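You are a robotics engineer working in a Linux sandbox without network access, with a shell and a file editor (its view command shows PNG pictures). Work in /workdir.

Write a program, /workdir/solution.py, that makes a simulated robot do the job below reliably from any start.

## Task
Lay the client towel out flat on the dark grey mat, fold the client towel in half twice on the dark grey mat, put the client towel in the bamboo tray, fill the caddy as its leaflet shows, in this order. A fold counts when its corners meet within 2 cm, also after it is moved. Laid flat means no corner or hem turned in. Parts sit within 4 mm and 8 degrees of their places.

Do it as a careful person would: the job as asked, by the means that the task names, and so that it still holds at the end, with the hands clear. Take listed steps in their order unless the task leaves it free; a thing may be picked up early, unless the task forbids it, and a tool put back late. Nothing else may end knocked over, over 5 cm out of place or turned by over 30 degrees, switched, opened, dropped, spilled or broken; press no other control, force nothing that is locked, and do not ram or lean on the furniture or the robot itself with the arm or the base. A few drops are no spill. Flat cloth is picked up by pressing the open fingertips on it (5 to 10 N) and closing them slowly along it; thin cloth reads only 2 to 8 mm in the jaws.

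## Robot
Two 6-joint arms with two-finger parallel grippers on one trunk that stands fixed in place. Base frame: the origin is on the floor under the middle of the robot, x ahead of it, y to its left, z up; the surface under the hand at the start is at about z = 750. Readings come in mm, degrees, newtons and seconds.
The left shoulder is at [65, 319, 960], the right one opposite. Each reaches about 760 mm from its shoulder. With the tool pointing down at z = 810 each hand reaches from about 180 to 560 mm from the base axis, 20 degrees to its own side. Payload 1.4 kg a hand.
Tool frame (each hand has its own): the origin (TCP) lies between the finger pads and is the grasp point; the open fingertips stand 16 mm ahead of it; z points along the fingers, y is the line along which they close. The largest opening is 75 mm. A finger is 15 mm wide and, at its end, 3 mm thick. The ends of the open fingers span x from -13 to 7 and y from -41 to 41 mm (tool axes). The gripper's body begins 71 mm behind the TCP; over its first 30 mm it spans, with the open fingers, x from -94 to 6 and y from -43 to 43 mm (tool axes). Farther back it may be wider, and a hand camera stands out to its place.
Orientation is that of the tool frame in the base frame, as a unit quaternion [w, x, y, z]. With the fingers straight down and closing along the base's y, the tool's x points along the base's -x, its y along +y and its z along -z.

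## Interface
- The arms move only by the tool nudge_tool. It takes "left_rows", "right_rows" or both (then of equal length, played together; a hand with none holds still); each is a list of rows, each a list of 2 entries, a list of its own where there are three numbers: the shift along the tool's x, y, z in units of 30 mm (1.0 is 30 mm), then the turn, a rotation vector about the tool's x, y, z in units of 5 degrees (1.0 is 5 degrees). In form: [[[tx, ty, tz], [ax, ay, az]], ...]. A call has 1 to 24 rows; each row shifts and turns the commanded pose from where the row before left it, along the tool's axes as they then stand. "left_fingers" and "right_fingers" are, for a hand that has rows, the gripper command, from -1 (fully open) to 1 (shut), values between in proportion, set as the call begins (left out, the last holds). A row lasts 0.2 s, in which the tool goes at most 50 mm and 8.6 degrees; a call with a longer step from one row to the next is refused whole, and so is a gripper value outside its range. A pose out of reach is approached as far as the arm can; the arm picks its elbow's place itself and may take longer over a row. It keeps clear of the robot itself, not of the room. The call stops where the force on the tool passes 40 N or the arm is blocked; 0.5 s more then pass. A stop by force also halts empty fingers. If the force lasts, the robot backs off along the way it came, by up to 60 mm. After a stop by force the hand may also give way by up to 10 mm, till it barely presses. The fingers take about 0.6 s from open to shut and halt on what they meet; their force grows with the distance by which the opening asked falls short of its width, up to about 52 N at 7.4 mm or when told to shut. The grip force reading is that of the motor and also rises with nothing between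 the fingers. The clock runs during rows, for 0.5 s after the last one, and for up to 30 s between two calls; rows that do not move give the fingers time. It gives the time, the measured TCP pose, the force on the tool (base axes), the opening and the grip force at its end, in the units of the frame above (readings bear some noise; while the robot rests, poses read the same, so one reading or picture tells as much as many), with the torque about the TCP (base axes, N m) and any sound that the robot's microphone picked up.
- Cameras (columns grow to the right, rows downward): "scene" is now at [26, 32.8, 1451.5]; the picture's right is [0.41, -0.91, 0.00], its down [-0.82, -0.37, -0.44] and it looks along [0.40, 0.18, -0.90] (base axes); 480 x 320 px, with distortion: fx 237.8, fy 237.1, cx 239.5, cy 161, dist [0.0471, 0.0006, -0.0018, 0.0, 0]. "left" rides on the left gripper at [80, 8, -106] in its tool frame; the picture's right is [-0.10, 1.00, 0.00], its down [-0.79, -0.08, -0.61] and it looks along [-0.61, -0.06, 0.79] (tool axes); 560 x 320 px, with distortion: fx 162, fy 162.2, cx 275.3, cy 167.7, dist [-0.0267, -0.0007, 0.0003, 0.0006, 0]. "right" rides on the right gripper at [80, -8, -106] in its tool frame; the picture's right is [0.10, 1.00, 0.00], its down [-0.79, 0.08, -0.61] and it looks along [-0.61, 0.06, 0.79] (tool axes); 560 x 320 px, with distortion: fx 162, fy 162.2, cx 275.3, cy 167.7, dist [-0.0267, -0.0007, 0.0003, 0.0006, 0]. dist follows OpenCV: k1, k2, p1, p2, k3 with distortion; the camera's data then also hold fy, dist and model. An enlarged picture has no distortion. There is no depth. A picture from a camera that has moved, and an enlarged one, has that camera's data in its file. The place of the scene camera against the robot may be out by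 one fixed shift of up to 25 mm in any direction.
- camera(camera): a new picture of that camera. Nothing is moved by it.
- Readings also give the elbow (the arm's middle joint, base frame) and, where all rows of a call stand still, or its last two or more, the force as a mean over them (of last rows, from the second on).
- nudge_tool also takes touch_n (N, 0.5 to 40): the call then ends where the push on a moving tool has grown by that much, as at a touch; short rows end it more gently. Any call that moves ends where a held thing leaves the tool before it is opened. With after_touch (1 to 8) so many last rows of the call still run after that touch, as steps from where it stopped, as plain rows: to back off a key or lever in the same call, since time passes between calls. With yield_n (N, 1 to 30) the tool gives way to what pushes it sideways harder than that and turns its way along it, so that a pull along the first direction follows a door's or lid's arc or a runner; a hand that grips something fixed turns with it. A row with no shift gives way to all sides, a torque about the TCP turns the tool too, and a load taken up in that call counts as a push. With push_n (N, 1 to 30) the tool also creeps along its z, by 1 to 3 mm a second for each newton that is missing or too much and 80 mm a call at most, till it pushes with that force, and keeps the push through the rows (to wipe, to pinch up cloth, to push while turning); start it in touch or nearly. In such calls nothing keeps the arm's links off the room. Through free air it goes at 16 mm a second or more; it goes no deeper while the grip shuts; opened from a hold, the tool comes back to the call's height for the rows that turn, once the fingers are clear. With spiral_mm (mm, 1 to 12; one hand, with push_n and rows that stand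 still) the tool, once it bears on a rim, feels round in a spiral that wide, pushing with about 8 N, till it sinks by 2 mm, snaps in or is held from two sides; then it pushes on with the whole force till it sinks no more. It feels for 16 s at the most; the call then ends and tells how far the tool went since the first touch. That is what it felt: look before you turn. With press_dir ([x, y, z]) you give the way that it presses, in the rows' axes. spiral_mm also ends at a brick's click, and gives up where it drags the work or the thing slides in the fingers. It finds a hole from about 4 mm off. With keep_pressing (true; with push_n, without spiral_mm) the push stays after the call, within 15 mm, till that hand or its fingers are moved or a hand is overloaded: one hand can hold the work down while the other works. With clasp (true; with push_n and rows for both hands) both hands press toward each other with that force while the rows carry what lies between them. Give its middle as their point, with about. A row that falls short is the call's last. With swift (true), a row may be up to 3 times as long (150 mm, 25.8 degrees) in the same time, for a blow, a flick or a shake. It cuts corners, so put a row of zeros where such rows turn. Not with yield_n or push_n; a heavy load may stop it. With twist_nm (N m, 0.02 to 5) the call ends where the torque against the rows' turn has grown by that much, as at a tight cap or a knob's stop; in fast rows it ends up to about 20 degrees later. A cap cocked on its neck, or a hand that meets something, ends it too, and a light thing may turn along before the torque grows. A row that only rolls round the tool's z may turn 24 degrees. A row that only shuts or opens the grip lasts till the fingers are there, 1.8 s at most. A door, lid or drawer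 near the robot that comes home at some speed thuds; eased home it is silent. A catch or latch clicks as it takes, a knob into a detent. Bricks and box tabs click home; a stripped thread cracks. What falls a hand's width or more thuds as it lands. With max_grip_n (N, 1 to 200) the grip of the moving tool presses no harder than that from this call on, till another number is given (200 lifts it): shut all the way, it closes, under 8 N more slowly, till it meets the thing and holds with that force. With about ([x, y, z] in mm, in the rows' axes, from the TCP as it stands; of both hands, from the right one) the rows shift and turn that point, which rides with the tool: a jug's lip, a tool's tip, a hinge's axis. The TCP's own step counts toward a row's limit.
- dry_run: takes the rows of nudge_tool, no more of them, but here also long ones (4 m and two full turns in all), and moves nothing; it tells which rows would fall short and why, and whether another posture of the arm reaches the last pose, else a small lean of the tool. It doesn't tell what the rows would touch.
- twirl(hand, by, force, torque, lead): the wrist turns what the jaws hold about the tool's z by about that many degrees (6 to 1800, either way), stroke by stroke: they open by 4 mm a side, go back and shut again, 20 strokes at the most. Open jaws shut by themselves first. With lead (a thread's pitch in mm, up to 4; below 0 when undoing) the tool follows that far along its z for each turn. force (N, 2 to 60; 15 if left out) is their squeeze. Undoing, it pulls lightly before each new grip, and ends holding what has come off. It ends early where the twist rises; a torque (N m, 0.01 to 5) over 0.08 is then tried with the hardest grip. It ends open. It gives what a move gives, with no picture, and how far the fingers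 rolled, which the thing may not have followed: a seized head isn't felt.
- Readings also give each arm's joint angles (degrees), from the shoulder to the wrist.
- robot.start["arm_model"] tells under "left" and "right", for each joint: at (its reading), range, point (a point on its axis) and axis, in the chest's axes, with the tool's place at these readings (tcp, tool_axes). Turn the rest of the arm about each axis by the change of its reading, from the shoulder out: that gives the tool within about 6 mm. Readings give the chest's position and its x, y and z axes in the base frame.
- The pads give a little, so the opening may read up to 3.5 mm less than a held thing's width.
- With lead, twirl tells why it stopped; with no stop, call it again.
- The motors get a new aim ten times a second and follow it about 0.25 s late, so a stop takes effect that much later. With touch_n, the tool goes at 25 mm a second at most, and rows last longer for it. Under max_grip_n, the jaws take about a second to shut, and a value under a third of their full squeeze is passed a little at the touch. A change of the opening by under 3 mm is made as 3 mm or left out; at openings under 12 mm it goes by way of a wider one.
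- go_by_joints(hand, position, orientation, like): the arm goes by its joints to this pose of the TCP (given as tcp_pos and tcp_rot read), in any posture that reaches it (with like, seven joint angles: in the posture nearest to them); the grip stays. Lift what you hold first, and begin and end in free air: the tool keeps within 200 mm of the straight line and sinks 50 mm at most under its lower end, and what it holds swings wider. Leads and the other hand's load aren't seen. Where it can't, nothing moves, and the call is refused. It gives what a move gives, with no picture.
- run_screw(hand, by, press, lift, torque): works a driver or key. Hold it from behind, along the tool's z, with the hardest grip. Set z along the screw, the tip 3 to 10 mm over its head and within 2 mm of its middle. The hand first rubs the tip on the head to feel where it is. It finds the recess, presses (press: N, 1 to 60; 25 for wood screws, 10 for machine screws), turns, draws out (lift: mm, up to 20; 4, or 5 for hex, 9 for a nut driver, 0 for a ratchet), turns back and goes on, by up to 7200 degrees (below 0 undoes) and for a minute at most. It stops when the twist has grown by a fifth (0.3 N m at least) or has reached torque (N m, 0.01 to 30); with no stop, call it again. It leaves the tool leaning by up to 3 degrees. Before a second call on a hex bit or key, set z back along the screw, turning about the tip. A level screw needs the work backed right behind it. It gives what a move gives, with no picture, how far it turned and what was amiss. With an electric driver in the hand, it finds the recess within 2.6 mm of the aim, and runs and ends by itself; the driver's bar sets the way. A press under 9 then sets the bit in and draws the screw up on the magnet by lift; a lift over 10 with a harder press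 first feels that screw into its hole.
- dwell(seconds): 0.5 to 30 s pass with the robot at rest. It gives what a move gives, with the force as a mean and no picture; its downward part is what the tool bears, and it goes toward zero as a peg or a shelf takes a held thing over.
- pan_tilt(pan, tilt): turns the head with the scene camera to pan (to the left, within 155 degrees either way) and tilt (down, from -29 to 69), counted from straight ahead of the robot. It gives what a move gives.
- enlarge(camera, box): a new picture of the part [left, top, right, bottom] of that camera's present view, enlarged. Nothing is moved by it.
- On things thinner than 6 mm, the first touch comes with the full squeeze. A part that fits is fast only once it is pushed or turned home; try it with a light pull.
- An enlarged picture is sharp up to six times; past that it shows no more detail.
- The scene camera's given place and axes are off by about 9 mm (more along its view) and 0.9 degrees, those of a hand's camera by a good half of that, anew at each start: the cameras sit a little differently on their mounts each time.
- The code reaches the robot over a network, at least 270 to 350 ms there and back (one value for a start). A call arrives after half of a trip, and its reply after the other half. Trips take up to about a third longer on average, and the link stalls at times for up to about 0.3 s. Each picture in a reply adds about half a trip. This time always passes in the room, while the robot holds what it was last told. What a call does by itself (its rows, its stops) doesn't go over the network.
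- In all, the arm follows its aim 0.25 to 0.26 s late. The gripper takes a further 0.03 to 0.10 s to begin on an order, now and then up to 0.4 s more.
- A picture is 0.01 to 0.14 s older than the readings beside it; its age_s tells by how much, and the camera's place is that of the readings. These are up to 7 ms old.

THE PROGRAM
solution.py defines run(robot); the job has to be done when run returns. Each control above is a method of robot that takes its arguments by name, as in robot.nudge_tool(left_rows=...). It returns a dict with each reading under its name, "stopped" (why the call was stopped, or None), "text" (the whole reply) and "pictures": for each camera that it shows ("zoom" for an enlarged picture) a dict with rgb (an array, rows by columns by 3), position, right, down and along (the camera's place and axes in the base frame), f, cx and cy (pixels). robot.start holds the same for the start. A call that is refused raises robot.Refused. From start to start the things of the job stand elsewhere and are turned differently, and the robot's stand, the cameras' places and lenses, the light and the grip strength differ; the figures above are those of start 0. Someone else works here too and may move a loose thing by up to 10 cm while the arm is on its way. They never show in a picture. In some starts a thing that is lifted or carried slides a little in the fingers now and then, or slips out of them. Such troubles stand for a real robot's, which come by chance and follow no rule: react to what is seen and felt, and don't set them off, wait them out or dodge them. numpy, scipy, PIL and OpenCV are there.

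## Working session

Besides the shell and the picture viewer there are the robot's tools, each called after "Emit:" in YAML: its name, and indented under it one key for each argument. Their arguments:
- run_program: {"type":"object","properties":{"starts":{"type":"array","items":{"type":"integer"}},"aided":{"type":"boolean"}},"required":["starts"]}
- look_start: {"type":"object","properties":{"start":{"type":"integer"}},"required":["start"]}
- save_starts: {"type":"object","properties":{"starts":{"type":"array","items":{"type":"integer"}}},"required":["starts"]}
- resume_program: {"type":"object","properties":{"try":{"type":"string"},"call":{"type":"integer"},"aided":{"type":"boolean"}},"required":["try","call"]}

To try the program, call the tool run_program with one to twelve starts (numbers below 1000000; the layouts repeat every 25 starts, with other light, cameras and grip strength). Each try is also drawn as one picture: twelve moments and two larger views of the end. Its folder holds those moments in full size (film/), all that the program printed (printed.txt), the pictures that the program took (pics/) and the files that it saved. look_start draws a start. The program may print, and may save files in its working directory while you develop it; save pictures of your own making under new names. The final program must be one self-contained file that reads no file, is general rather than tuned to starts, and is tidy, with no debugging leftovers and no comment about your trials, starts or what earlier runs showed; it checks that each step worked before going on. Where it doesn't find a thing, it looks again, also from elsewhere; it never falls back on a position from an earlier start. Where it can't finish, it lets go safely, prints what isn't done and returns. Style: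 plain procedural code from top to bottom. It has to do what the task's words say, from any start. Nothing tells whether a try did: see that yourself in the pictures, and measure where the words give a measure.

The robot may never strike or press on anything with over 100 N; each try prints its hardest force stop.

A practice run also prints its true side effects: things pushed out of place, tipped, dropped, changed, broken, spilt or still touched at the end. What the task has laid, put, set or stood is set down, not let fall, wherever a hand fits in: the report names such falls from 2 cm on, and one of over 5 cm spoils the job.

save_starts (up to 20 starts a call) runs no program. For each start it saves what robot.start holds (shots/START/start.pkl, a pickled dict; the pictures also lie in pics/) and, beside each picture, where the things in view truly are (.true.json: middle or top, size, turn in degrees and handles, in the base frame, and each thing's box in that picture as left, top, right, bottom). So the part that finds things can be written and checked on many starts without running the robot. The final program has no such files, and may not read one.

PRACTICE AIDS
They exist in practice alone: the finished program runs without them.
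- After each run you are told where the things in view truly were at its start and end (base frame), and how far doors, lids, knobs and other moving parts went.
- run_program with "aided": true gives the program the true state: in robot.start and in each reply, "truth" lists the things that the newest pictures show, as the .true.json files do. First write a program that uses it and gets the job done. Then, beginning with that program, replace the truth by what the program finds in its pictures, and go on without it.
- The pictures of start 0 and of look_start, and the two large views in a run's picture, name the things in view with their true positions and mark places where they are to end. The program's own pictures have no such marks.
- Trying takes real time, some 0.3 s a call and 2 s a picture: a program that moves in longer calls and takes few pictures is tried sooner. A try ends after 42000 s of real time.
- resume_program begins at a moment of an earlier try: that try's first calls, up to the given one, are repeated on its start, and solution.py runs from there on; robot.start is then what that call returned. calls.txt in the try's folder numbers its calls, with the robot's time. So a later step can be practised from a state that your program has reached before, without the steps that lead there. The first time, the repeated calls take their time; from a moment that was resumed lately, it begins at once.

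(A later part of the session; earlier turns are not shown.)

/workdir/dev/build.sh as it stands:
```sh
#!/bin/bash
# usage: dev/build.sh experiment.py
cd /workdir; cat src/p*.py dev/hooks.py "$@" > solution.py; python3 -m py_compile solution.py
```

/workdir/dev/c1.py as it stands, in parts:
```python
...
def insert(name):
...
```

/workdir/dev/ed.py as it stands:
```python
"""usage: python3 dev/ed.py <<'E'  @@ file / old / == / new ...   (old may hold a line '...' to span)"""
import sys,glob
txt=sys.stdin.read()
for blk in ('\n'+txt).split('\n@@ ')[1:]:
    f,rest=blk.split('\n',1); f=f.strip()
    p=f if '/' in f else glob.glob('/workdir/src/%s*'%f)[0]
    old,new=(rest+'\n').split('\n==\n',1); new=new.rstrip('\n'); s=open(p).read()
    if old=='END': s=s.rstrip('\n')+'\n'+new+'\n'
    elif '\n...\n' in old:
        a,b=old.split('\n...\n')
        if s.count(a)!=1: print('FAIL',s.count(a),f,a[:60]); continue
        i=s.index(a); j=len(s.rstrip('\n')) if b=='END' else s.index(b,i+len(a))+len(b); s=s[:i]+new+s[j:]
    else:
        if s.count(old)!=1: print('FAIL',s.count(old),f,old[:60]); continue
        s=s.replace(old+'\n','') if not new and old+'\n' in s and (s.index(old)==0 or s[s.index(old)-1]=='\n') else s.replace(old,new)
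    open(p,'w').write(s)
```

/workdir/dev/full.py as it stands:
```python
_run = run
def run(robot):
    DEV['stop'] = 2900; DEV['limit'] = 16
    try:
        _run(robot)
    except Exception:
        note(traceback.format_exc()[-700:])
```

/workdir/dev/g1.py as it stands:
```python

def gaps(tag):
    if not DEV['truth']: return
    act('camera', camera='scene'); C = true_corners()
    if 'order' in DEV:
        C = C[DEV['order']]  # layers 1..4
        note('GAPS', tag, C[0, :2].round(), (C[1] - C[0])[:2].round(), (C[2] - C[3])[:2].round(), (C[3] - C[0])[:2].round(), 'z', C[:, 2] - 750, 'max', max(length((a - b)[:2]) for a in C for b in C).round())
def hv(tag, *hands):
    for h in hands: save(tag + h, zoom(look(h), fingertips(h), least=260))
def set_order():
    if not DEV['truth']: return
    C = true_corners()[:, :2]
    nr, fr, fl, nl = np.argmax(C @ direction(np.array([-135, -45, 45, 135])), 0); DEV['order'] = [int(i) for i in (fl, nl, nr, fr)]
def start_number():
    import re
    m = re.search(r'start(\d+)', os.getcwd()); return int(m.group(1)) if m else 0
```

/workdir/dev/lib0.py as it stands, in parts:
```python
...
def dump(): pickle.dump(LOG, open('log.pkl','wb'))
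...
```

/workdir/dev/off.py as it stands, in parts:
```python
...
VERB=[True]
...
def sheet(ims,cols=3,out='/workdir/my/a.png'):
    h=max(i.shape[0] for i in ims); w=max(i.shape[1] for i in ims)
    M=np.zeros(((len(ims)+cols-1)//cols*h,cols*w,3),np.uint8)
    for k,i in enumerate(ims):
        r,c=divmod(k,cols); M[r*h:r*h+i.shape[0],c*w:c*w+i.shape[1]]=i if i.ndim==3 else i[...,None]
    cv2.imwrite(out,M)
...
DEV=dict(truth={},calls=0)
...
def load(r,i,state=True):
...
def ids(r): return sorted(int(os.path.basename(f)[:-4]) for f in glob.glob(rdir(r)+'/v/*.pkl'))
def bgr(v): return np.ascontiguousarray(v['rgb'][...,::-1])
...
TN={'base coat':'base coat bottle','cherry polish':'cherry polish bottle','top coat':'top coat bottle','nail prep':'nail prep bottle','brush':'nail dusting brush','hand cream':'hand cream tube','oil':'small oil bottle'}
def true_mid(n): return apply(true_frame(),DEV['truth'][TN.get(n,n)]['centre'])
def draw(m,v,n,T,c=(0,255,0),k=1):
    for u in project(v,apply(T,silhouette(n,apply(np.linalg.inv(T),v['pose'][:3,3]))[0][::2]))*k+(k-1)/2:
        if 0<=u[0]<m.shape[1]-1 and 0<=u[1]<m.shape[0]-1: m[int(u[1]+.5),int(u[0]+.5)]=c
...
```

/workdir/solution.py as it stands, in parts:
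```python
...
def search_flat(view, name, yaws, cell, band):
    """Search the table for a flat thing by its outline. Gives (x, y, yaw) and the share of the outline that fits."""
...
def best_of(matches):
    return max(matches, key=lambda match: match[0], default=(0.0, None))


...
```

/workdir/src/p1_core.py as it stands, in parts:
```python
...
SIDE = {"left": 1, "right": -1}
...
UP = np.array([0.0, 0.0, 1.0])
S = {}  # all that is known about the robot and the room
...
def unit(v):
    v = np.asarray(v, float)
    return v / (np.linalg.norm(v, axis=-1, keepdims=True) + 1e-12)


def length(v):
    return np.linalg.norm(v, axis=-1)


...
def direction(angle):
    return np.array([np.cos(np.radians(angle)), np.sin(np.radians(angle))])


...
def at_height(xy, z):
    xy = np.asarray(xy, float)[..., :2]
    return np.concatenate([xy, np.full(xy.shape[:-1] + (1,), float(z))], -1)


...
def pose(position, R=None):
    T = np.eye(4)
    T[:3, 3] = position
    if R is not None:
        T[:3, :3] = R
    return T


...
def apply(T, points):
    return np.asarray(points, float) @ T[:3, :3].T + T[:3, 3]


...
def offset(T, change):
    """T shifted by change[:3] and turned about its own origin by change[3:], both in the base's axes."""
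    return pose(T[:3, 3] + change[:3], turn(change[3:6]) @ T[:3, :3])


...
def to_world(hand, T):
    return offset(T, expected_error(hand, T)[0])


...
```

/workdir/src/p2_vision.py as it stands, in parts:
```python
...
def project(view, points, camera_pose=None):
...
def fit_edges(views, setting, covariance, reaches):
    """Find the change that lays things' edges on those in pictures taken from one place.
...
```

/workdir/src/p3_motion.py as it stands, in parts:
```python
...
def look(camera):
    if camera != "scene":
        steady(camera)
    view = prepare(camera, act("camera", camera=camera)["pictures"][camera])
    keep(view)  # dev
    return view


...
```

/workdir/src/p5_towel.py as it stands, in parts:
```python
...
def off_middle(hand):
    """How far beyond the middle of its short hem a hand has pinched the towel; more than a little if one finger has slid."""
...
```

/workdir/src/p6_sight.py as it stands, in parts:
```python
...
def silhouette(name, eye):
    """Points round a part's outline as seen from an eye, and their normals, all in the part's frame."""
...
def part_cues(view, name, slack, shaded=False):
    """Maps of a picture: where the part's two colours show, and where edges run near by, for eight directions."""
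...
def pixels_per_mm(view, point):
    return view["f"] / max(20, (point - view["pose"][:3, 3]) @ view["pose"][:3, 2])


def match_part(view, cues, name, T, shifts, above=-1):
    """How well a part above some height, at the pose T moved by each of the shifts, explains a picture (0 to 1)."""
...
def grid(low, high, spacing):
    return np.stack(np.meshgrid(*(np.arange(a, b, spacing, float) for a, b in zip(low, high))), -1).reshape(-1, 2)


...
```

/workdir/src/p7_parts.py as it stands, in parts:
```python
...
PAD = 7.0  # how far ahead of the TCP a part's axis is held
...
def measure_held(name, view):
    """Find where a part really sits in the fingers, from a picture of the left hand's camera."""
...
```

```bash
cd /workdir && python3 dev/ed.py <<'E'
@@ p5
    view, yaw = look(hand), 90 * -SIDE[hand]
==
    view = look(hand)
@@ p5
outline @ direction(yaw * np.array([2.4, 1.6])), 0)[::-1]]
==
outline @ direction(SIDE[hand] * np.array([130, 50])), 0)]
@@ p5
(0.7, 0.945, np.inf)
==
(0.7, 0.96, np.inf)
E
grep -n "" runs/084_start153/log.txt | awk -F'[:|]' '$2>905' | grep "SEEN\|LAY\|TROUBLE\|GAPS l\|CORNERS\|hems\|pinch" | cut -d: -f2- | cut -c1-170 | sed 's/  */ /g' | head -60
```

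```text
911|1972s SEEN 0.54 [([312, 79], 106), ([447, 86], 111), ([444, 481], 85), ([295, 471], 102)]
921|1994s pinch left [359.6 116.2 766. ] [4.2 0. 0. ] [-1.2 0.1 7.4] [-1.4 0.7 6. ] shut [-3.4 2.4 6.5] w 8.4
924|1998s SEEN 0.31 [([304, 225], 104), ([386, 200], 95), ([417, 225], 98), ([426, 254], 48), ([444, 290], 114), ([445, 469], 75), ([289, 451], 100)]
942|2028s SEEN 0.28 [([297, 256], 99), ([436, 266], 105), ([454, 455], 85), ([301, 462], 123)]
947|2036s CORNERS left 947 [294.6 436.7] [-6.1 8.8] [ 3.1 22.2] [-5.5 9.6] [ 2.2 21.9] gap 22.44
948|2036s GAPS left [297. 458.] [ -9. -11.] [ 4. 26.] [ -1. -24.] z [ 3. 10. 13. 25.] max 26.0
955|2052s pinch left [321.3 404.2 766. ] [1.2 0. 0. ] [-0.2 -0.5 18.3] [-0.6 -0.4 17.2] shut [-0.6 -0.8 15.6] w 3.8
968|2067s CORNERS left 968 [296.6 462.6] [-6.4 -0.6] [ 7.8 16. ] [-6. 0.3] [ 0.8 11. ] [ 8.8 16.3] gap 22.74
969|2067s GAPS left [299. 475.] [ -9. -11.] [ 3. 17.] [ 1. -14.] z [ 3. 10. 13. 21.] max 19.0
975|2086s pinch left [323.3 430.1 766. ] [1.2 0. 0. ] [-1.2 -0.2 18.2] [-1.3 -0.3 17.7] shut [-1.2 -0.4 16. ] w 5.3
988|2101s CORNERS left 988 [299.7 490.7] [ -9.3 -16.6] [ 5.5 -1.9] [ -9.3 -16.6] [-1.3 -5.5] gap 20.88
989|2101s GAPS left [299. 486.] [ -9. -10.] [-3. 8.] [ 8. -4.] z [ 3. 10. 13. 21.] max 20.0
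995|2119s pinch left [326.4 458.3 766. ] [1.2 0. 0. ] [-0.4 -0.6 17.3] [-1.1 -0.2 16.2] shut [ 0.1 -1.2 17.4] w 5.3
1008|2134s CORNERS left 1008 [299.1 499.2] [-10.6 -19.9] [ 5.8 -3.6] [ -9.8 -18.1] [-1.3 -7.2] [ 5.8 -3.6] gap 23.21
1009|2134s GAPS left [299. 493.] [-10. -10.] [ 0. 10.] [ 5. -6.] z [ 3. 10. 12. 20.] max 21.0
1015|2153s pinch left [325.8 466.8 766. ] [1.2 0. 0. ] [-0.7 -1.3 17.5] [-0.5 -1.4 16.1] shut [-1.2 -2.7 15.1] w 5.7
1028|2168s CORNERS left 1028 [304. 472.2] [-13.9 10.4] [ 1.7 26.4] [-13. 12.1] [-5.2 21.8] [ 2.7 26.7] gap 26.82
1029|2168s GAPS left [300. 496.] [-10. -10.] [-7. 19.] [ 12. -15.] z [ 3. 10. 12. 21.] max 23.0
1029|2168s TROUBLE the towel's corners are 26 mm apart
1032|2174s SEEN 0.27 [([280, 310], 101), ([420, 291], 103), ([453, 479], 88), ([306, 502], 124)]
1039|2192s pinch left [334.6 449.1 766. ] [-0. 0. 0.] [-2.4 -1.4 18.3] [-2.2 -2.3 16.6] shut [-1.9 -1.7 15.8] w 3.4
1053|2227s SEEN 0.41 [([369, 80], 112), ([487, 340], 110), ([390, 399], 99), ([274, 195], 126), ([268, 131], 89)]
1053|2227s hems []
1060|2246s pinch left [469.7 330.8 766. ] [27.4 0. 0. ] [-0.6 -0.7 3. ] [-0.9 -0.7 1. ] shut [-0.2 -1.2 1.2] w 3.0
1066|2264s SEEN 0.6 [([379, 29], 97), ([719, 447], 45), ([524, 421], 130), ([311, 83], 114)]
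1077|2287s pinch right [375. 48.9 766. ] [103. 0. 0.] [-1.5 -2.7 19.6] [-2.5 -4.6 9.8] shut [-2. -4.9 4. ] w 0.0
1078|2292s TROUBLE the right hand has no hold on the towel
1088|2312s SEEN 0.39 [([315, 90], 120), ([382, 30], 99), ([324, 342], 108), ([188, 303], 97)]
1088|2312s hems [(0.32, array([382., 30.]), array([188., 303.]))]
1088|2312s LAY corners False
1090|2324s TROUBLE the left hand has no room at the towel
1098|2340s SEEN 0.39 [([315, 90], 120), ([382, 30], 99), ([325, 342], 109), ([187, 303], 97)]
1098|2340s hems []
1104|2360s pinch left [328.9 322.2 766. ] [101. 0. 0.] [-1.8 -1.6 2.7] [-2.1 -1.7 2.3] shut [-1.5 -1.9 2.1] w 5.7
1111|2379s SEEN 0.4 [([394, 39], 116), ([476, 62], 98), ([719, 441], 73), ([336, 71], 95)]
1120|2398s pinch right [353.8 76.5 765.9] [18.7 4.7 1.6] [0.3 1. 3.8] [0.1 0.6 1.1] shut [-1. 10. 1.4] w 8.4
1146|2446s SEEN 0.54 [([311, -44], 82), ([415, 25], 116), ([450, 317], 98), ([240, 350], 115), ([207, 328], 105)]
1146|2446s hems [(0.9, array([311., -44.]), array([207., 328.])), (0.82, array([311., -44.]), array([240., 350.])), (0.65, array([415., 25.]), array([240., 350.]))]
1146|2446s LAY corners True
1153|2465s pinch right [317.5 -24.5 766. ] [72.4 0. 0. ] [-0.9 0.4 2.8] [-0.7 -0.6 2. ] shut [-2.1 0. 1.9] w 7.2
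1160|2485s pinch left [434. 304.7 766. ] [37.1 0. 0. ] [-0.2 1.6 2.4] [-0.4 1.9 0.8] shut [0.1 1.6 1.3] w 3.4
1185|2535s SEEN 0.4 [([236, 76], 95), ([307, 118], 130), ([419, 389], 112), ([257, 469], 58)]
1185|2535s hems []
1192|2553s pinch left [402.3 378.1 766. ] [32.1 0. 0. ] [ 0.2 -0. 2.8] [ 0.2 -0.3 1.7] shut [ 0.4 -0.1 1.6] w 4.2
1199|2572s SEEN 0.46 [([427, 63], 86), ([719, 445], 59), ([680, 447], 99), ([298, 189], 96)]
1208|2593s pinch right [416.3 71.8 764.5] [109.1 -8.2 23.6] [-1.1 0.3 4.2] [-2.1 0.6 3.5] shut [-1.9 1.9 2.8] w 4.6
1234|2640s SEEN 0.42 [([245, 196], 130), ([325, -56], 83), ([421, 97], 111), ([419, 289], 92), ([241, 383], 87)]
1234|2640s hems [(0.63, array([325., -56.]), array([419., 289.])), (0.18, array([421., 97.]), array([241., 383.]))]
1234|2640s LAY corners True
1242|2660s pinch right [320.4 -36.4 766. ] [104.7 0. 0. ] [ 0.6 -0.4 3.6] [-0.7 -0.5 2.3] shut [-1. -1. 2.6] w 4.2
1250|2678s pinch left [400.6 282.1 766. ] [19.5 0. 0. ] [1. 1. 2.7] [0.4 0.7 1.3] shut [0.9 0.2 1.7] w 2.7
1275|2730s SEEN 0.87 [([204, 90], 107), ([484, 444], 99), ([187, 432], 94)]
1275|2730s hems [(0.56, array([204., 90.]), array([187., 432.]))]
1275|2730s LAY corners False
1275|2730s TROUBLE the left hand has no room at the towel
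1277|2730s SEEN 0.87 [([204, 90], 106), ([483, 445], 100), ([188, 433], 95)]
1277|2730s hems [(0.57, array([204., 90.]), array([188., 433.]))]
1277|2730s LAY corners False
1277|2730s TROUBLE the left hand has no room at the towel
1279|2730s SEEN 0.87 [([204, 90], 107), ([485, 444], 99), ([188, 434], 95)]
```

```bash
cd /workdir && cat > my/q.py <<'E'
exec(open('dev/off.py').read())
ims=[]
for i in [i for i in ids('84_160') if 454<i<476]:
    v=load('84_160',i)
    if v['camera']=='scene': continue
    look=lambda h:v
    def save(tag,view,pts):
        m=bgr(view)
        for u in project(view,at_height(pts,754)): cv2.circle(m,(int(u[0]),int(u[1])),3,(0,0,255))
        ims.append(m)
    print(off_middle(v['camera']))
save=lambda *a:0
for i in (1266,1279,1286):
    v=load('84_174',i); v['image']=v['bare']; name='hand cream'
    if i==1266: 
        zoom=lambda view,*a,**k:view
        measure_held(name,v); H=S['held'].copy()
    tool=to_world('left',v['reading']); scale=pixels_per_mm(v,apply(tool@H,UP*20)); sharp=part_cues(v,name,0.6*scale,shaded=True)
    def setting(change):
        pads = pose(UP * PAD)
        return v["pose"], {name: tool @ offset(pads, change) @ np.linalg.inv(pads) @ H}
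    m=bgr(v)
    for sw in (-12,-8,-4,0,4,8):
        c=np.r_[0,0,0,0,sw,0.]
        reaches = [max(3, round(mm * scale)) for mm in (3, 2, 1.2, 0.8)]
        d,_,n=fit_edges([v], lambda more: setting(c + more), np.diag([1.5, 1.5, 1.5, 1, 1, 1]) ** 2, reaches); c=c+d
        T=setting(c)[1][name]
        print(i,c,n,round(match_part(v,sharp,name,T,np.zeros((1,3)))[0],2),apply(T,UP*42.5)-true_mid(name),round(np.degrees(np.arccos(T[2,2]))),DEV['truth'][TN[name]]['tilt'])
        if sw in (0,-8): draw(m,v,name,T,(0,0,255) if sw==0 else (255,0,0))
    ims.append(m)
sheet(ims,3)
E
python3 my/q.py
```

```text
MIDDLE right 147.69779411699105 133.59039034935515 [289.2  39.4 568.8  45.4]
7.053701883817951
MIDDLE left 145.16353161413002 146.23812087075163 [276.5 418.8 567.  432.6]
-0.5372946283108035
   held [ 0.2  0.3 -0.1 -0.3  0.3  0.1] w 24.6
1266 [  0.9  -0.1  -1.3   0.7 -11.4  -0.2] {'hand cream': 72} 0.71 [ 4.8 -0.2  1.1] 11 1
1266 [ 0.6  0.  -0.7  0.7 -7.7 -0.2] {'hand cream': 84} 0.73 [ 4.  -0.4  0.3] 7 1
1266 [ 0.5  0.1 -0.5  0.4 -3.8 -0.1] {'hand cream': 106} 0.73 [ 2.7 -0.7 -0.1] 4 1
1266 [-0.1 -0.   0.1 -0.   0.1 -0. ] {'hand cream': 124} 0.83 [ 2.  -0.8 -0.5] 0 1
1266 [-1.2 -0.1  1.1 -0.1  3.4  0. ] {'hand cream': 105} 0.74 [ 2.1 -0.8 -1.1] 4 1
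1266 [-0.5 -0.   0.2  0.4  7.9 -0.2] {'hand cream': 63} 0.69 [-0.4 -1.9 -0.4] 8 1
1279 [ -1.3  -0.1  -1.    0.  -12.5  -0. ] {'hand cream': 65} 0.38 [7.6 2.3 1. ] 11 9
1279 [ 0.  -0.2 -1.4  0.5 -7.8 -0.1] {'hand cream': 55} 0.62 [4.8 1.  0.5] 6 9
1279 [-0.1 -0.  -1.3  0.9 -3.7 -0.3] {'hand cream': 64} 0.67 [3.5 0.5 0.3] 3 9
1279 [-0.2  0.1 -1.2  0.7  0.3 -0.3] {'hand cream': 82} 0.71 [2.1 0.2 0.2] 2 9
1279 [-0.7  0.1 -0.8  0.9  4.2 -0.4] {'hand cream': 103} 0.72 [ 1.3 -0.1 -0. ] 6 9
1279 [-1.4  0.  -0.3  0.4  8.  -0.2] {'hand cream': 113} 0.8 [ 0.6 -0.3 -0.2] 9 9
1286 [ -0.5  -0.1  -0.9  -0.1 -12.    0. ] {'hand cream': 62} 0.35 [ 8.   1.3 -0.1] 12 7
1286 [ 0.4 -0.1 -1.4  0.4 -7.7 -0.1] {'hand cream': 57} 0.65 [ 5.5  0.3 -0.3] 8 7
1286 [ 0.2 -0.  -1.2  0.8 -3.7 -0.3] {'hand cream': 72} 0.71 [ 4.4 -0.3 -0.6] 4 7
1286 [ 0.2  0.1 -1.5  0.6  0.6 -0.2] {'hand cream': 91} 0.73 [ 2.6 -0.6 -0.5] 1 7
1286 [-0.6  0.2 -0.9  0.7  4.2 -0.3] {'hand cream': 103} 0.71 [ 2.3 -0.7 -0.8] 4 7
1286 [-1.2  0.1 -0.5  0.3  8.1 -0.1] {'hand cream': 119} 0.8 [ 1.4 -0.9 -0.9] 8 7
```

View /workdir/my/a.png

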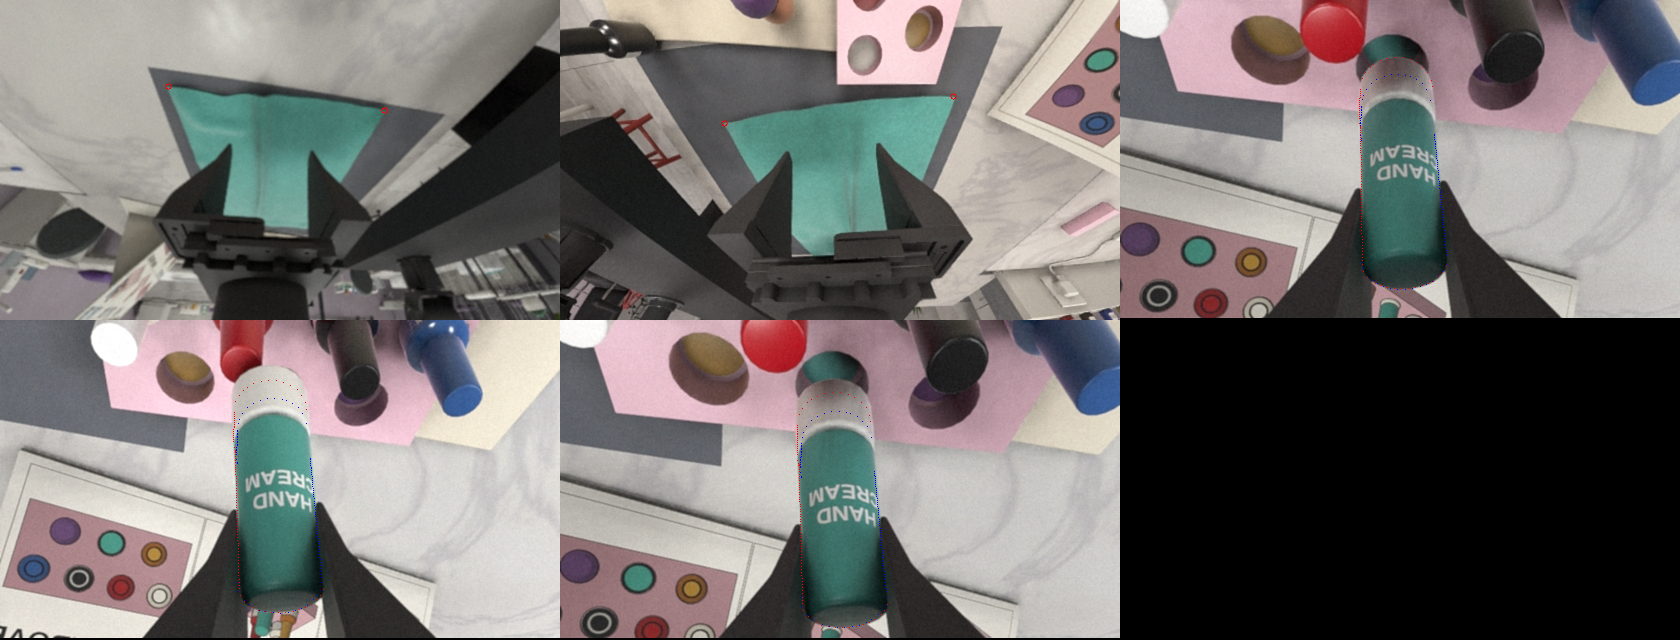

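```bash
cd /workdir && cat > dev/h1.py <<'E'
exec(open('dev/off.py').read())
import re
VERB[0]=False
zoom=lambda view,*a,**k:view
rows=[]
for f in sorted(glob.glob('runs/08[04]*/log.txt')):
    r=f[6:8]+'_'+f.split('start')[1].split('/')[0]
    for l in open(f):
        m=re.match(r'(\d+)\|\d+s +held ([a-z ]+) ([-\d.]+) \[.*?\] tilt ([\d.]+) yaw \S+ \| err \[(.*?)\] (\d+)',l)
        if m: rows.append((r,int(m.group(1)),m.group(2),float(m.group(3)),float(m.group(4)),int(m.group(6)),np.array(m.group(5).split(),float)))
bad=[x for x in rows if abs(x[4]-x[5])>4 or length(x[6])>5]
if __name__=='__main__':
    print(len(rows),len(bad))
    for x in bad: print(*x)
E
python3 dev/h1.py | sed 's/  */ /g' | head -60
```

```text
386 42
80_112 665 cherry polish 0.63 11.8 1 [-0.3 0.7 3. ]
80_112 675 cherry polish 0.68 0.7 11 [ 0.7 1.2 -0.2]
80_113 693 nail prep 0.44 91.6 64 [ 1.1 -14.7 -17.5]
80_113 716 nail prep 0.11 23.4 2 [-5.4 -6.4 -3. ]
80_113 846 oil 0.72 90.3 92 [-1.5 -4.2 -2.3]
80_114 652 top coat 0.6 8.4 1 [-0.9 -1.3 -2.8]
80_114 697 top coat 0.62 0.5 3 [-2.3 3.5 -3.3]
80_114 716 top coat 0.61 1.0 3 [-3.2 4.4 -3.2]
80_114 755 nail prep 0.68 0.8 1 [-2.8 5.4 -2. ]
80_114 810 brush 0.73 0.8 5 [-1.9 0.5 0.5]
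80_114 818 brush 0.59 3.4 8 [-2.6 3.2 1.3]
80_117 1109 cherry polish 0.26 102.2 91 [-1.9 3.3 -9.8]
80_117 1226 nail prep 0.62 15.1 0 [-0.6 1.4 -3.1]
80_117 1246 nail prep 0.72 13.9 1 [ 0.2 1.7 -3. ]
80_117 1256 nail prep 0.78 0.3 15 [-0.2 2.3 -2.9]
80_119 708 nail prep 0.73 1.0 1 [ 2.7 1.2 -5.8]
80_119 718 nail prep 0.65 1.2 9 [ 2.5 1.7 -4.5]
80_119 799 hand cream 0.72 3.3 9 [ 1. -1. -4.]
80_119 804 hand cream 0.78 0.4 5 [-0.9 -0.2 -4.2]
80_119 844 oil 0.65 0.7 1 [ 1.8 4.4 -3.8]
80_119 859 oil 0.71 1.3 1 [ 3. 2.7 -4.6]
80_119 869 oil 0.59 0.7 1 [ 3. 2.7 -3.7]
80_121 1012 oil 0.47 0.5 1 [-2.4 7.4 -1. ]
80_121 1026 oil 0.8 3.2 3 [-3.2 5.5 -1.2]
84_151 1007 oil 0.72 0.3 2 [ 2.7 -1. -4.4]
84_151 1025 oil 0.73 1.1 2 [ 0.9 -5.2 -1.2]
84_152 83 top coat 0.46 9.6 2 [ 1.2 -1.3 -1.3]
84_152 90 top coat 0.64 90.3 82 [-0.7 0.7 0.1]
84_152 137 top coat 0.59 0.6 1 [-0.9 0.4 -7.7]
84_152 751 nail prep 0.73 0.4 0 [-3.6 3.8 -0.4]
84_152 793 brush 0.72 0.4 0 [-3.4 5.1 -0. ]
84_152 831 hand cream 0.79 0.1 0 [-4. 6.3 -1.1]
84_152 857 oil 0.26 27.3 2 [-0.9 8.1 -5.8]
84_152 868 oil 0.39 3.5 2 [-3.7 5.8 -1.2]
84_156 667 cherry polish 0.75 90.6 91 [-1.3 -5.5 -1.5]
84_156 688 cherry polish 0.1 1.1 2 [ 3.9 4. -10.5]
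84_158 877 oil 0.72 0.6 4 [ 0.9 6.2 -0.6]
84_159 513 top coat 0.57 0.4 1 [-1.4 4.8 0.2]
84_160 751 cherry polish 0.57 106.9 96 [-0.3 4.3 -3.3]
84_160 948 brush 0.9 1.6 2 [-3.9 3.5 0.1]
84_174 1279 hand cream 0.72 2.4 9 [-0.3 -0.8 -5.6]
84_174 1286 hand cream 0.78 0.5 7 [ 0.7 -1.2 -6.7]
```

```bash
cd /workdir && cat > dev/h2.py <<'E'
__name__='x'; exec(open('dev/h1.py').read())
out=[]; part=int(sys.argv[1])
for x in rows[part::2]:
    r,i,name=x[:3]; view=load(r,i)
    view["image"], tool, held = view["bare"], to_world("left", view["reading"]), S["held"]
    scale = pixels_per_mm(view, apply(tool @ held, UP * 20))
    def setting(change):
        pads = pose(UP * PAD)
        return view["pose"], {name: tool @ offset(pads, change) @ np.linalg.inv(pads) @ held}
    def oddness(change):
        return length(change[..., :3]) / 150 + np.minimum(abs(change[..., 4]) / 50, 0.1)
    def refined(change):
        reaches = [max(3, round(mm * scale)) for mm in (3, 2, 1.2, 0.8)]
        d,_,n = fit_edges([view], lambda more: setting(change + more), np.diag([1.5, 1.5, 1.5, 1, 1, 1]) ** 2, reaches); change=change+d
        T = setting(change)[1][name]; N=len(silhouette(name,apply(np.linalg.inv(T),view['pose'][:3,3]))[0])
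        return dict(m=match_part(view, sharp, name, T, np.zeros((1, 3)))[0], n=n[name]/N, c=change, T=T)
    rough, sharp = (part_cues(view, name, slack * scale, shaded=True) for slack in (1.2, 0.6))
    tries, shifts = [], np.insert(grid((-6, -4), (7, 5), 2), 1, 0, 1)
    for slide in range(0, 25, 8):
        for swing in range(-36, 37, 3):
            change = np.r_[-slide * tool[2, :3] * [1, 0, 1], 0, swing, 0]
            changes = change + np.c_[shifts, 0 * shifts]
            scores = match_part(view, rough, name, setting(change)[1][name], shifts @ tool[:3, :3].T) - oddness(changes)
            tries.append((scores.max(), changes[np.argmax(scores)]))
    tries.sort(key=lambda match: -match[0])
    C=[refined(c) for c in [np.zeros(6)]+[c for _,c in tries[:4]]+[np.r_[0,0,0,0,s,0.] for s in (-14,-9,-5,5,9,14)]]
    out.append((x,C,true_mid(name),tool))
pickle.dump(out,open('my/held%d.pkl'%part,'wb'))
E
export OMP_NUM_THREADS=1 OPENBLAS_NUM_THREADS=1; (python3 dev/h2.py 0 & python3 dev/h2.py 1; wait) 2>&1 | tail -5; ls -la my/held*.pkl
```

```text
-rw-r--r-- 1 agent agent 651680 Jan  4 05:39 my/held0.pkl
-rw-r--r-- 1 agent agent 651683 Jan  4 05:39 my/held1.pkl
```

```bash
cd /workdir && cat > my/q.py <<'E'
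exec(open('dev/off.py').read())
D=pickle.load(open('my/held0.pkl','rb'))+pickle.load(open('my/held1.pkl','rb'))
def ev(wn,ks,cap,kx,nc,show=False):
    e=[]
    for x,C,tm,tool in D:
        g=unit(-tool[2,:3]*[1,0,1])
        def sc(c):
            d=c['c'][:3]; a=d@g
            return c['m']+wn*c['n']-abs(a)/150-length(d-a*g)/kx-min(abs(c['c'][4])/ks,cap)
        c=max(C[:nc],key=sc); t=np.degrees(np.arccos(min(1,c['T'][2,2]))); e.append(abs(t-x[5]))
        if show and e[-1]>4: print(*x[:6],'->',round(t),'|',*['%d:%.2f/%.2f'%(np.degrees(np.arccos(min(1,c['T'][2,2]))),c['m'],c['n']) for c in sorted(C,key=sc)[::-1][:1]+sorted(C,key=lambda c:abs(np.degrees(np.arccos(min(1,c['T'][2,2])))-x[5]))[:1]])
    e=np.array(e); return int((e>4).sum()),int((e>7).sum()),round(np.minimum(e,10).mean(),2)
print('now',ev(0,50,.1,150,5))
for wn in (0,.5,1,2):
    print(wn,[ev(wn,ks,cap,kx,11) for ks,cap in ((50,.1),(80,.07),(50,.2)) for kx in (150,50)])
ev(1,50,.1,50,11,True)
E
python3 my/q.py
```

```text
now (20, 13, 0.99)
0 [(20, 15, 1.02), (20, 16, 0.99), (24, 20, 1.17), (24, 20, 1.14), (15, 9, 0.88), (15, 10, 0.87)]
0.5 [(11, 7, 0.78), (13, 9, 0.81), (19, 13, 0.95), (20, 14, 0.97), (12, 8, 0.81), (13, 8, 0.82)]
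1 [(18, 10, 0.88), (17, 10, 0.85), (20, 11, 0.97), (20, 11, 0.95), (14, 6, 0.81), (14, 6, 0.8)]
2 [(21, 9, 0.95), (20, 9, 0.94), (23, 11, 1.01), (23, 11, 1.01), (22, 6, 0.94), (21, 6, 0.93)]
80_107 467 cherry polish 0.66 1.4 1 -> 9 | 8:0.67/0.62 0:0.61/0.47
80_112 787 nail prep 0.68 0.6 0 -> 5 | 5:0.72/0.68 0:0.69/0.58
80_114 652 top coat 0.6 8.4 1 -> 8 | 8:0.71/0.36 0:0.41/0.53
80_114 810 brush 0.73 0.8 5 -> 1 | 0:0.74/0.61 4:0.68/0.59
80_117 1256 nail prep 0.78 0.3 15 -> 0 | 0:0.79/0.46 14:0.44/0.19
80_119 610 cherry polish 0.64 0.6 1 -> 9 | 8:0.70/0.58 0:0.66/0.50
80_119 718 nail prep 0.65 1.2 9 -> 14 | 14:0.72/0.52 9:0.66/0.42
84_150 77 oil 0.08 6.6 5 -> 9 | 9:0.11/0.53 6:0.11/0.39
84_152 90 top coat 0.64 90.3 82 -> 90 | 89:0.64/0.46 81:0.60/0.46
84_159 631 oil 0.65 0.4 1 -> 5 | 5:0.70/0.59 0:0.63/0.55
80_112 675 cherry polish 0.68 0.7 11 -> 1 | 0:0.72/0.47 9:0.47/0.38
80_113 693 nail prep 0.44 91.6 64 -> 91 | 91:0.46/0.21 77:0.10/0.05
80_117 1246 nail prep 0.72 13.9 1 -> 14 | 14:0.71/0.46 0:0.35/0.17
80_119 804 hand cream 0.78 0.4 5 -> 0 | 0:0.79/0.49 5:0.72/0.49
84_152 83 top coat 0.46 9.6 2 -> 10 | 9:0.56/0.50 2:0.25/0.28
84_152 857 oil 0.26 27.3 2 -> 9 | 9:0.32/0.43 1:0.27/0.40
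84_174 1286 hand cream 0.78 0.5 7 -> 0 | 0:0.79/0.44 8:0.69/0.31
```

```bash
cd /workdir && python3 dev/ed.py <<'E'
@@ p7
np.minimum(abs(change[..., 4]) / 50, 0.1)
==
np.minimum(abs(change[..., 4]) / 50, 0.13)
@@ p7
        change = change + fit_edges([view], lambda more: setting(change + more), np.diag([1.5, 1.5, 1.5, 1, 1, 1]) ** 2, reaches)[0]
...
        return match_part(view, sharp, name, T, np.zeros((1, 3)))[0] - oddness(change), T
==
        more, _, counts = fit_edges([view], lambda more: setting(change + more), np.diag([1.5, 1.5, 1.5, 1, 1, 1]) ** 2, reaches)
        T = setting(change + more)[1][name]
        share = counts[name] / len(silhouette(name, apply(np.linalg.inv(T), view["pose"][:3, 3]))[0])
        return match_part(view, sharp, name, T, np.zeros((1, 3)))[0] + 0.5 * share - oddness(change + more), T
@@ p7
    score, T = best_of([refined(change) for _, change in [(0, np.zeros(6))] + tries[:4]])
==
    starts = [swing * np.eye(6)[4] for swing in (0, -5, 5, -10, 10)] + [change for _, change in tries[:4]]
    score, T = best_of([refined(change) for change in starts])
@@ p7
    if score > 0.35:
==
    if score > 0.5:
E
sed -i "s/DEV\['stop'\] = 2900/DEV['stop'] = 2600/" dev/full.py; dev/build.sh dev/g1.py dev/full.py; python3 -c "import ast;ast.parse(open('solution.py').read())"; cat > my/q.py <<'E'
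exec(open('dev/off.py').read())
zoom=lambda view,*a,**k:view
for i in (1266,1279): measure_held('hand cream',load('84_174',i))
v=load('84_150',447); print(search_flat(v,'tray',S['tray'][2]+np.arange(-60,61,4),2.5,5))
E
python3 my/q.py
```

```text
   held [ 0.2  0.3 -0.1 -0.3  0.3  0.1] w 24.6
   held [ 4.6 -1.3  3.3  1.3  0.5 -0.5] w 24.9
(array([ 392.5, -242.5,   88. ]), 0.58163106)
```

```bash
cd /workdir && cat > my/q.py <<'E'
exec(open('dev/off.py').read())
D=pickle.load(open('my/held0.pkl','rb'))+pickle.load(open('my/held1.pkl','rb'))
for x,C,tm,tool in D:
    if (x[0],x[1]) in (('84_174',1279),('80_119',799),('80_119',718),('80_114',818),('80_107',467),('80_119',610),('80_112',665),('80_117',1226)):
        print(x[:6]); 
        for c in sorted(C,key=lambda c:-c['m']-.5*c['n'])[:4]+C[:1]: print('  ',c['c'],'%.2f %.2f'%(c['m'],c['n']),round(np.degrees(np.arccos(min(1,c['T'][2,2])))))
E
python3 my/q.py | sed 's/  */ /g'
```

```text
('80_107', 467, 'cherry polish', 0.66, 1.4, 1)
 [ 0.2 -0.5 0.1 -0.4 -8.8 0.2] 0.67 0.62 9
 [-0.8 -0.6 1.3 -0.6 -6.1 0.3] 0.65 0.58 6
 [ 1.5 -0.5 -1.3 -0.3 -13. 0.1] 0.70 0.48 13
 [ 1. -0.4 -0.3 -1.3 0.4 0.8] 0.68 0.47 1
 [ 1. -0.4 -0.3 -1.3 0.4 0.8] 0.68 0.47 1
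('80_112', 665, 'cherry polish', 0.63, 11.8, 1)
 [ -0.3 0.3 -1.1 0. -11.2 -0. ] 0.74 0.46 12
 [-0.7 0.2 -0.5 0.1 -8.6 -0. ] 0.64 0.55 9
 [-0.7 0.2 -0.5 0.1 -8.6 -0. ] 0.64 0.55 9
 [-2.6 -0.1 1.9 -0.1 0.7 0. ] 0.61 0.58 0
 [-1.3 0. 0.4 0.1 -0.1 -0. ] 0.62 0.53 1
('80_117', 1226, 'nail prep', 0.62, 15.1, 0)
 [ 4.5 0.1 3.1 1. -14.9 -0.2] 0.75 0.43 15
 [ 3. 0. 3.3 0.8 -11.9 -0.2] 0.70 0.45 12
 [-0.9 -0.1 1. -0. 0.8 -0. ] 0.61 0.62 1
 [-0.5 -0.1 -0.5 0.7 -8.5 -0.2] 0.63 0.51 9
 [-0.1 -0. 0.1 -0. 0. -0. ] 0.55 0.61 0
('80_119', 610, 'cherry polish', 0.64, 0.6, 1)
 [ 0.2 -0.5 -0.8 -0.4 -8.5 0.1] 0.70 0.58 9
 [ 1.5 -0.4 -2.3 -0.2 -13.1 0.1] 0.70 0.44 13
 [-1.1 -0.6 0.5 -0.6 -5.6 0.3] 0.62 0.60 6
 [-0.3 -0.7 0.3 -0.6 0.5 0.3] 0.66 0.50 1
 [ 0.2 -0.6 -0.2 -0.6 0.1 0.3] 0.63 0.49 1
('80_119', 718, 'nail prep', 0.65, 1.2, 9)
 [-5. -0.4 -1.6 -1.5 13.2 0.7] 0.72 0.52 14
 [ 0.3 -0.1 -1. -0.9 5.2 0.4] 0.75 0.38 6
 [-1.1 -0.2 0.5 -0.9 6.7 0.4] 0.75 0.34 8
 [ 0.9 -0.1 -0.7 -0.9 4.3 0.4] 0.71 0.34 5
 [ 0.4 -0.1 -1. -0.9 0.3 0.3] 0.66 0.31 1
('80_119', 799, 'hand cream', 0.72, 3.3, 9)
 [ 0.2 -0.4 -2.8 -2.5 6.2 1.1] 0.87 0.72 7
 [-1.2 -0.5 -1.8 -2.6 8.3 1.2] 0.82 0.76 9
 [ 2.6 -0.3 2.1 -1.7 3. 0.6] 0.80 0.50 3
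 [ 1.2 -0.4 2.9 -2. 5.2 0.7] 0.77 0.50 6
 [-0.6 -0.4 -1.8 -0.7 0. 0.3] 0.72 0.40 0
('84_174', 1279, 'hand cream', 0.72, 2.4, 9)
 [-0.5 0.2 -1.1 0.5 6.9 -0.2] 0.80 0.52 8
 [-1.8 0. 0. 0.4 8.6 -0.2] 0.78 0.55 10
 [ 4.1 0.3 3.5 1.3 0.5 -0.5] 0.77 0.52 2
 [-0.1 0.2 -1.4 0.6 6.2 -0.2] 0.79 0.47 8
 [-0.2 0.1 -1.2 0.7 0.3 -0.3] 0.71 0.40 2
('80_114', 818, 'brush', 0.59, 3.4, 8)
 [ 0.7 0.4 -0.4 -0.4 9.5 0.2] 0.75 0.62 6
 [-1.7 0.1 1.7 -0.7 12.9 0.3] 0.69 0.68 9
 [ 1.5 0.5 -1.2 -0.2 5.9 0.1] 0.61 0.45 3
 [ 0.6 0.2 -0.4 -0.8 0.2 0.3] 0.60 0.40 3
 [ 0.6 0.2 -0.4 -0.8 0.2 0.3] 0.60 0.40 3
```

```bash
cd /workdir && cat > my/q.py <<'E'
exec(open('dev/off.py').read())
D=pickle.load(open('my/held0.pkl','rb'))+pickle.load(open('my/held1.pkl','rb'))
def ev(wn,kn,kp,cap,kx):
    e=[]
    for x,C,tm,tool in D:
        def sc(c):
            s=c['c'][4]
            return c['m']+wn*c['n']-length(c['c'][:3])/kx-min(max(s/kp,-s/kn),cap)
        c=max(C,key=sc); t=np.degrees(np.arccos(min(1,c['T'][2,2]))); e.append(abs(t-x[5]))
    e=np.array(e); return int((e>4).sum()),int((e>7).sum()),round(np.minimum(e,10).mean(),2)
for wn in (.3,.5):
  for kp in (50,80,120):
    print(wn,kp,[ev(wn,kn,kp,cap,kx) for kn,cap in ((50,.13),(40,.2)) for kx in (150,100)])
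E
python3 my/q.py
```

```text
0.3 50 [(11, 7, 0.79), (11, 7, 0.78), (12, 8, 0.81), (12, 8, 0.8)]
0.3 80 [(11, 7, 0.81), (11, 7, 0.8), (12, 8, 0.82), (12, 7, 0.8)]
0.3 120 [(11, 7, 0.81), (11, 7, 0.79), (11, 7, 0.8), (11, 7, 0.78)]
0.5 50 [(11, 7, 0.79), (11, 7, 0.78), (12, 8, 0.81), (12, 8, 0.8)]
0.5 80 [(12, 7, 0.81), (12, 7, 0.8), (13, 7, 0.81), (13, 7, 0.8)]
0.5 120 [(11, 7, 0.83), (11, 7, 0.81), (11, 7, 0.82), (11, 7, 0.81)]
```

```bash
cd /workdir && python3 dev/ed.py <<'E'
@@ p7
        return length(change[..., :3]) / 150 + np.minimum(abs(change[..., 4]) / 50, 0.13)
==
        return length(change[..., :3]) / 100 + np.minimum(np.maximum(change[..., 4] / 90, -change[..., 4] / 45), 0.14)
E
dev/build.sh dev/g1.py dev/full.py; python3 -c "import ast;ast.parse(open('solution.py').read())"
```

```text
(no output)
```

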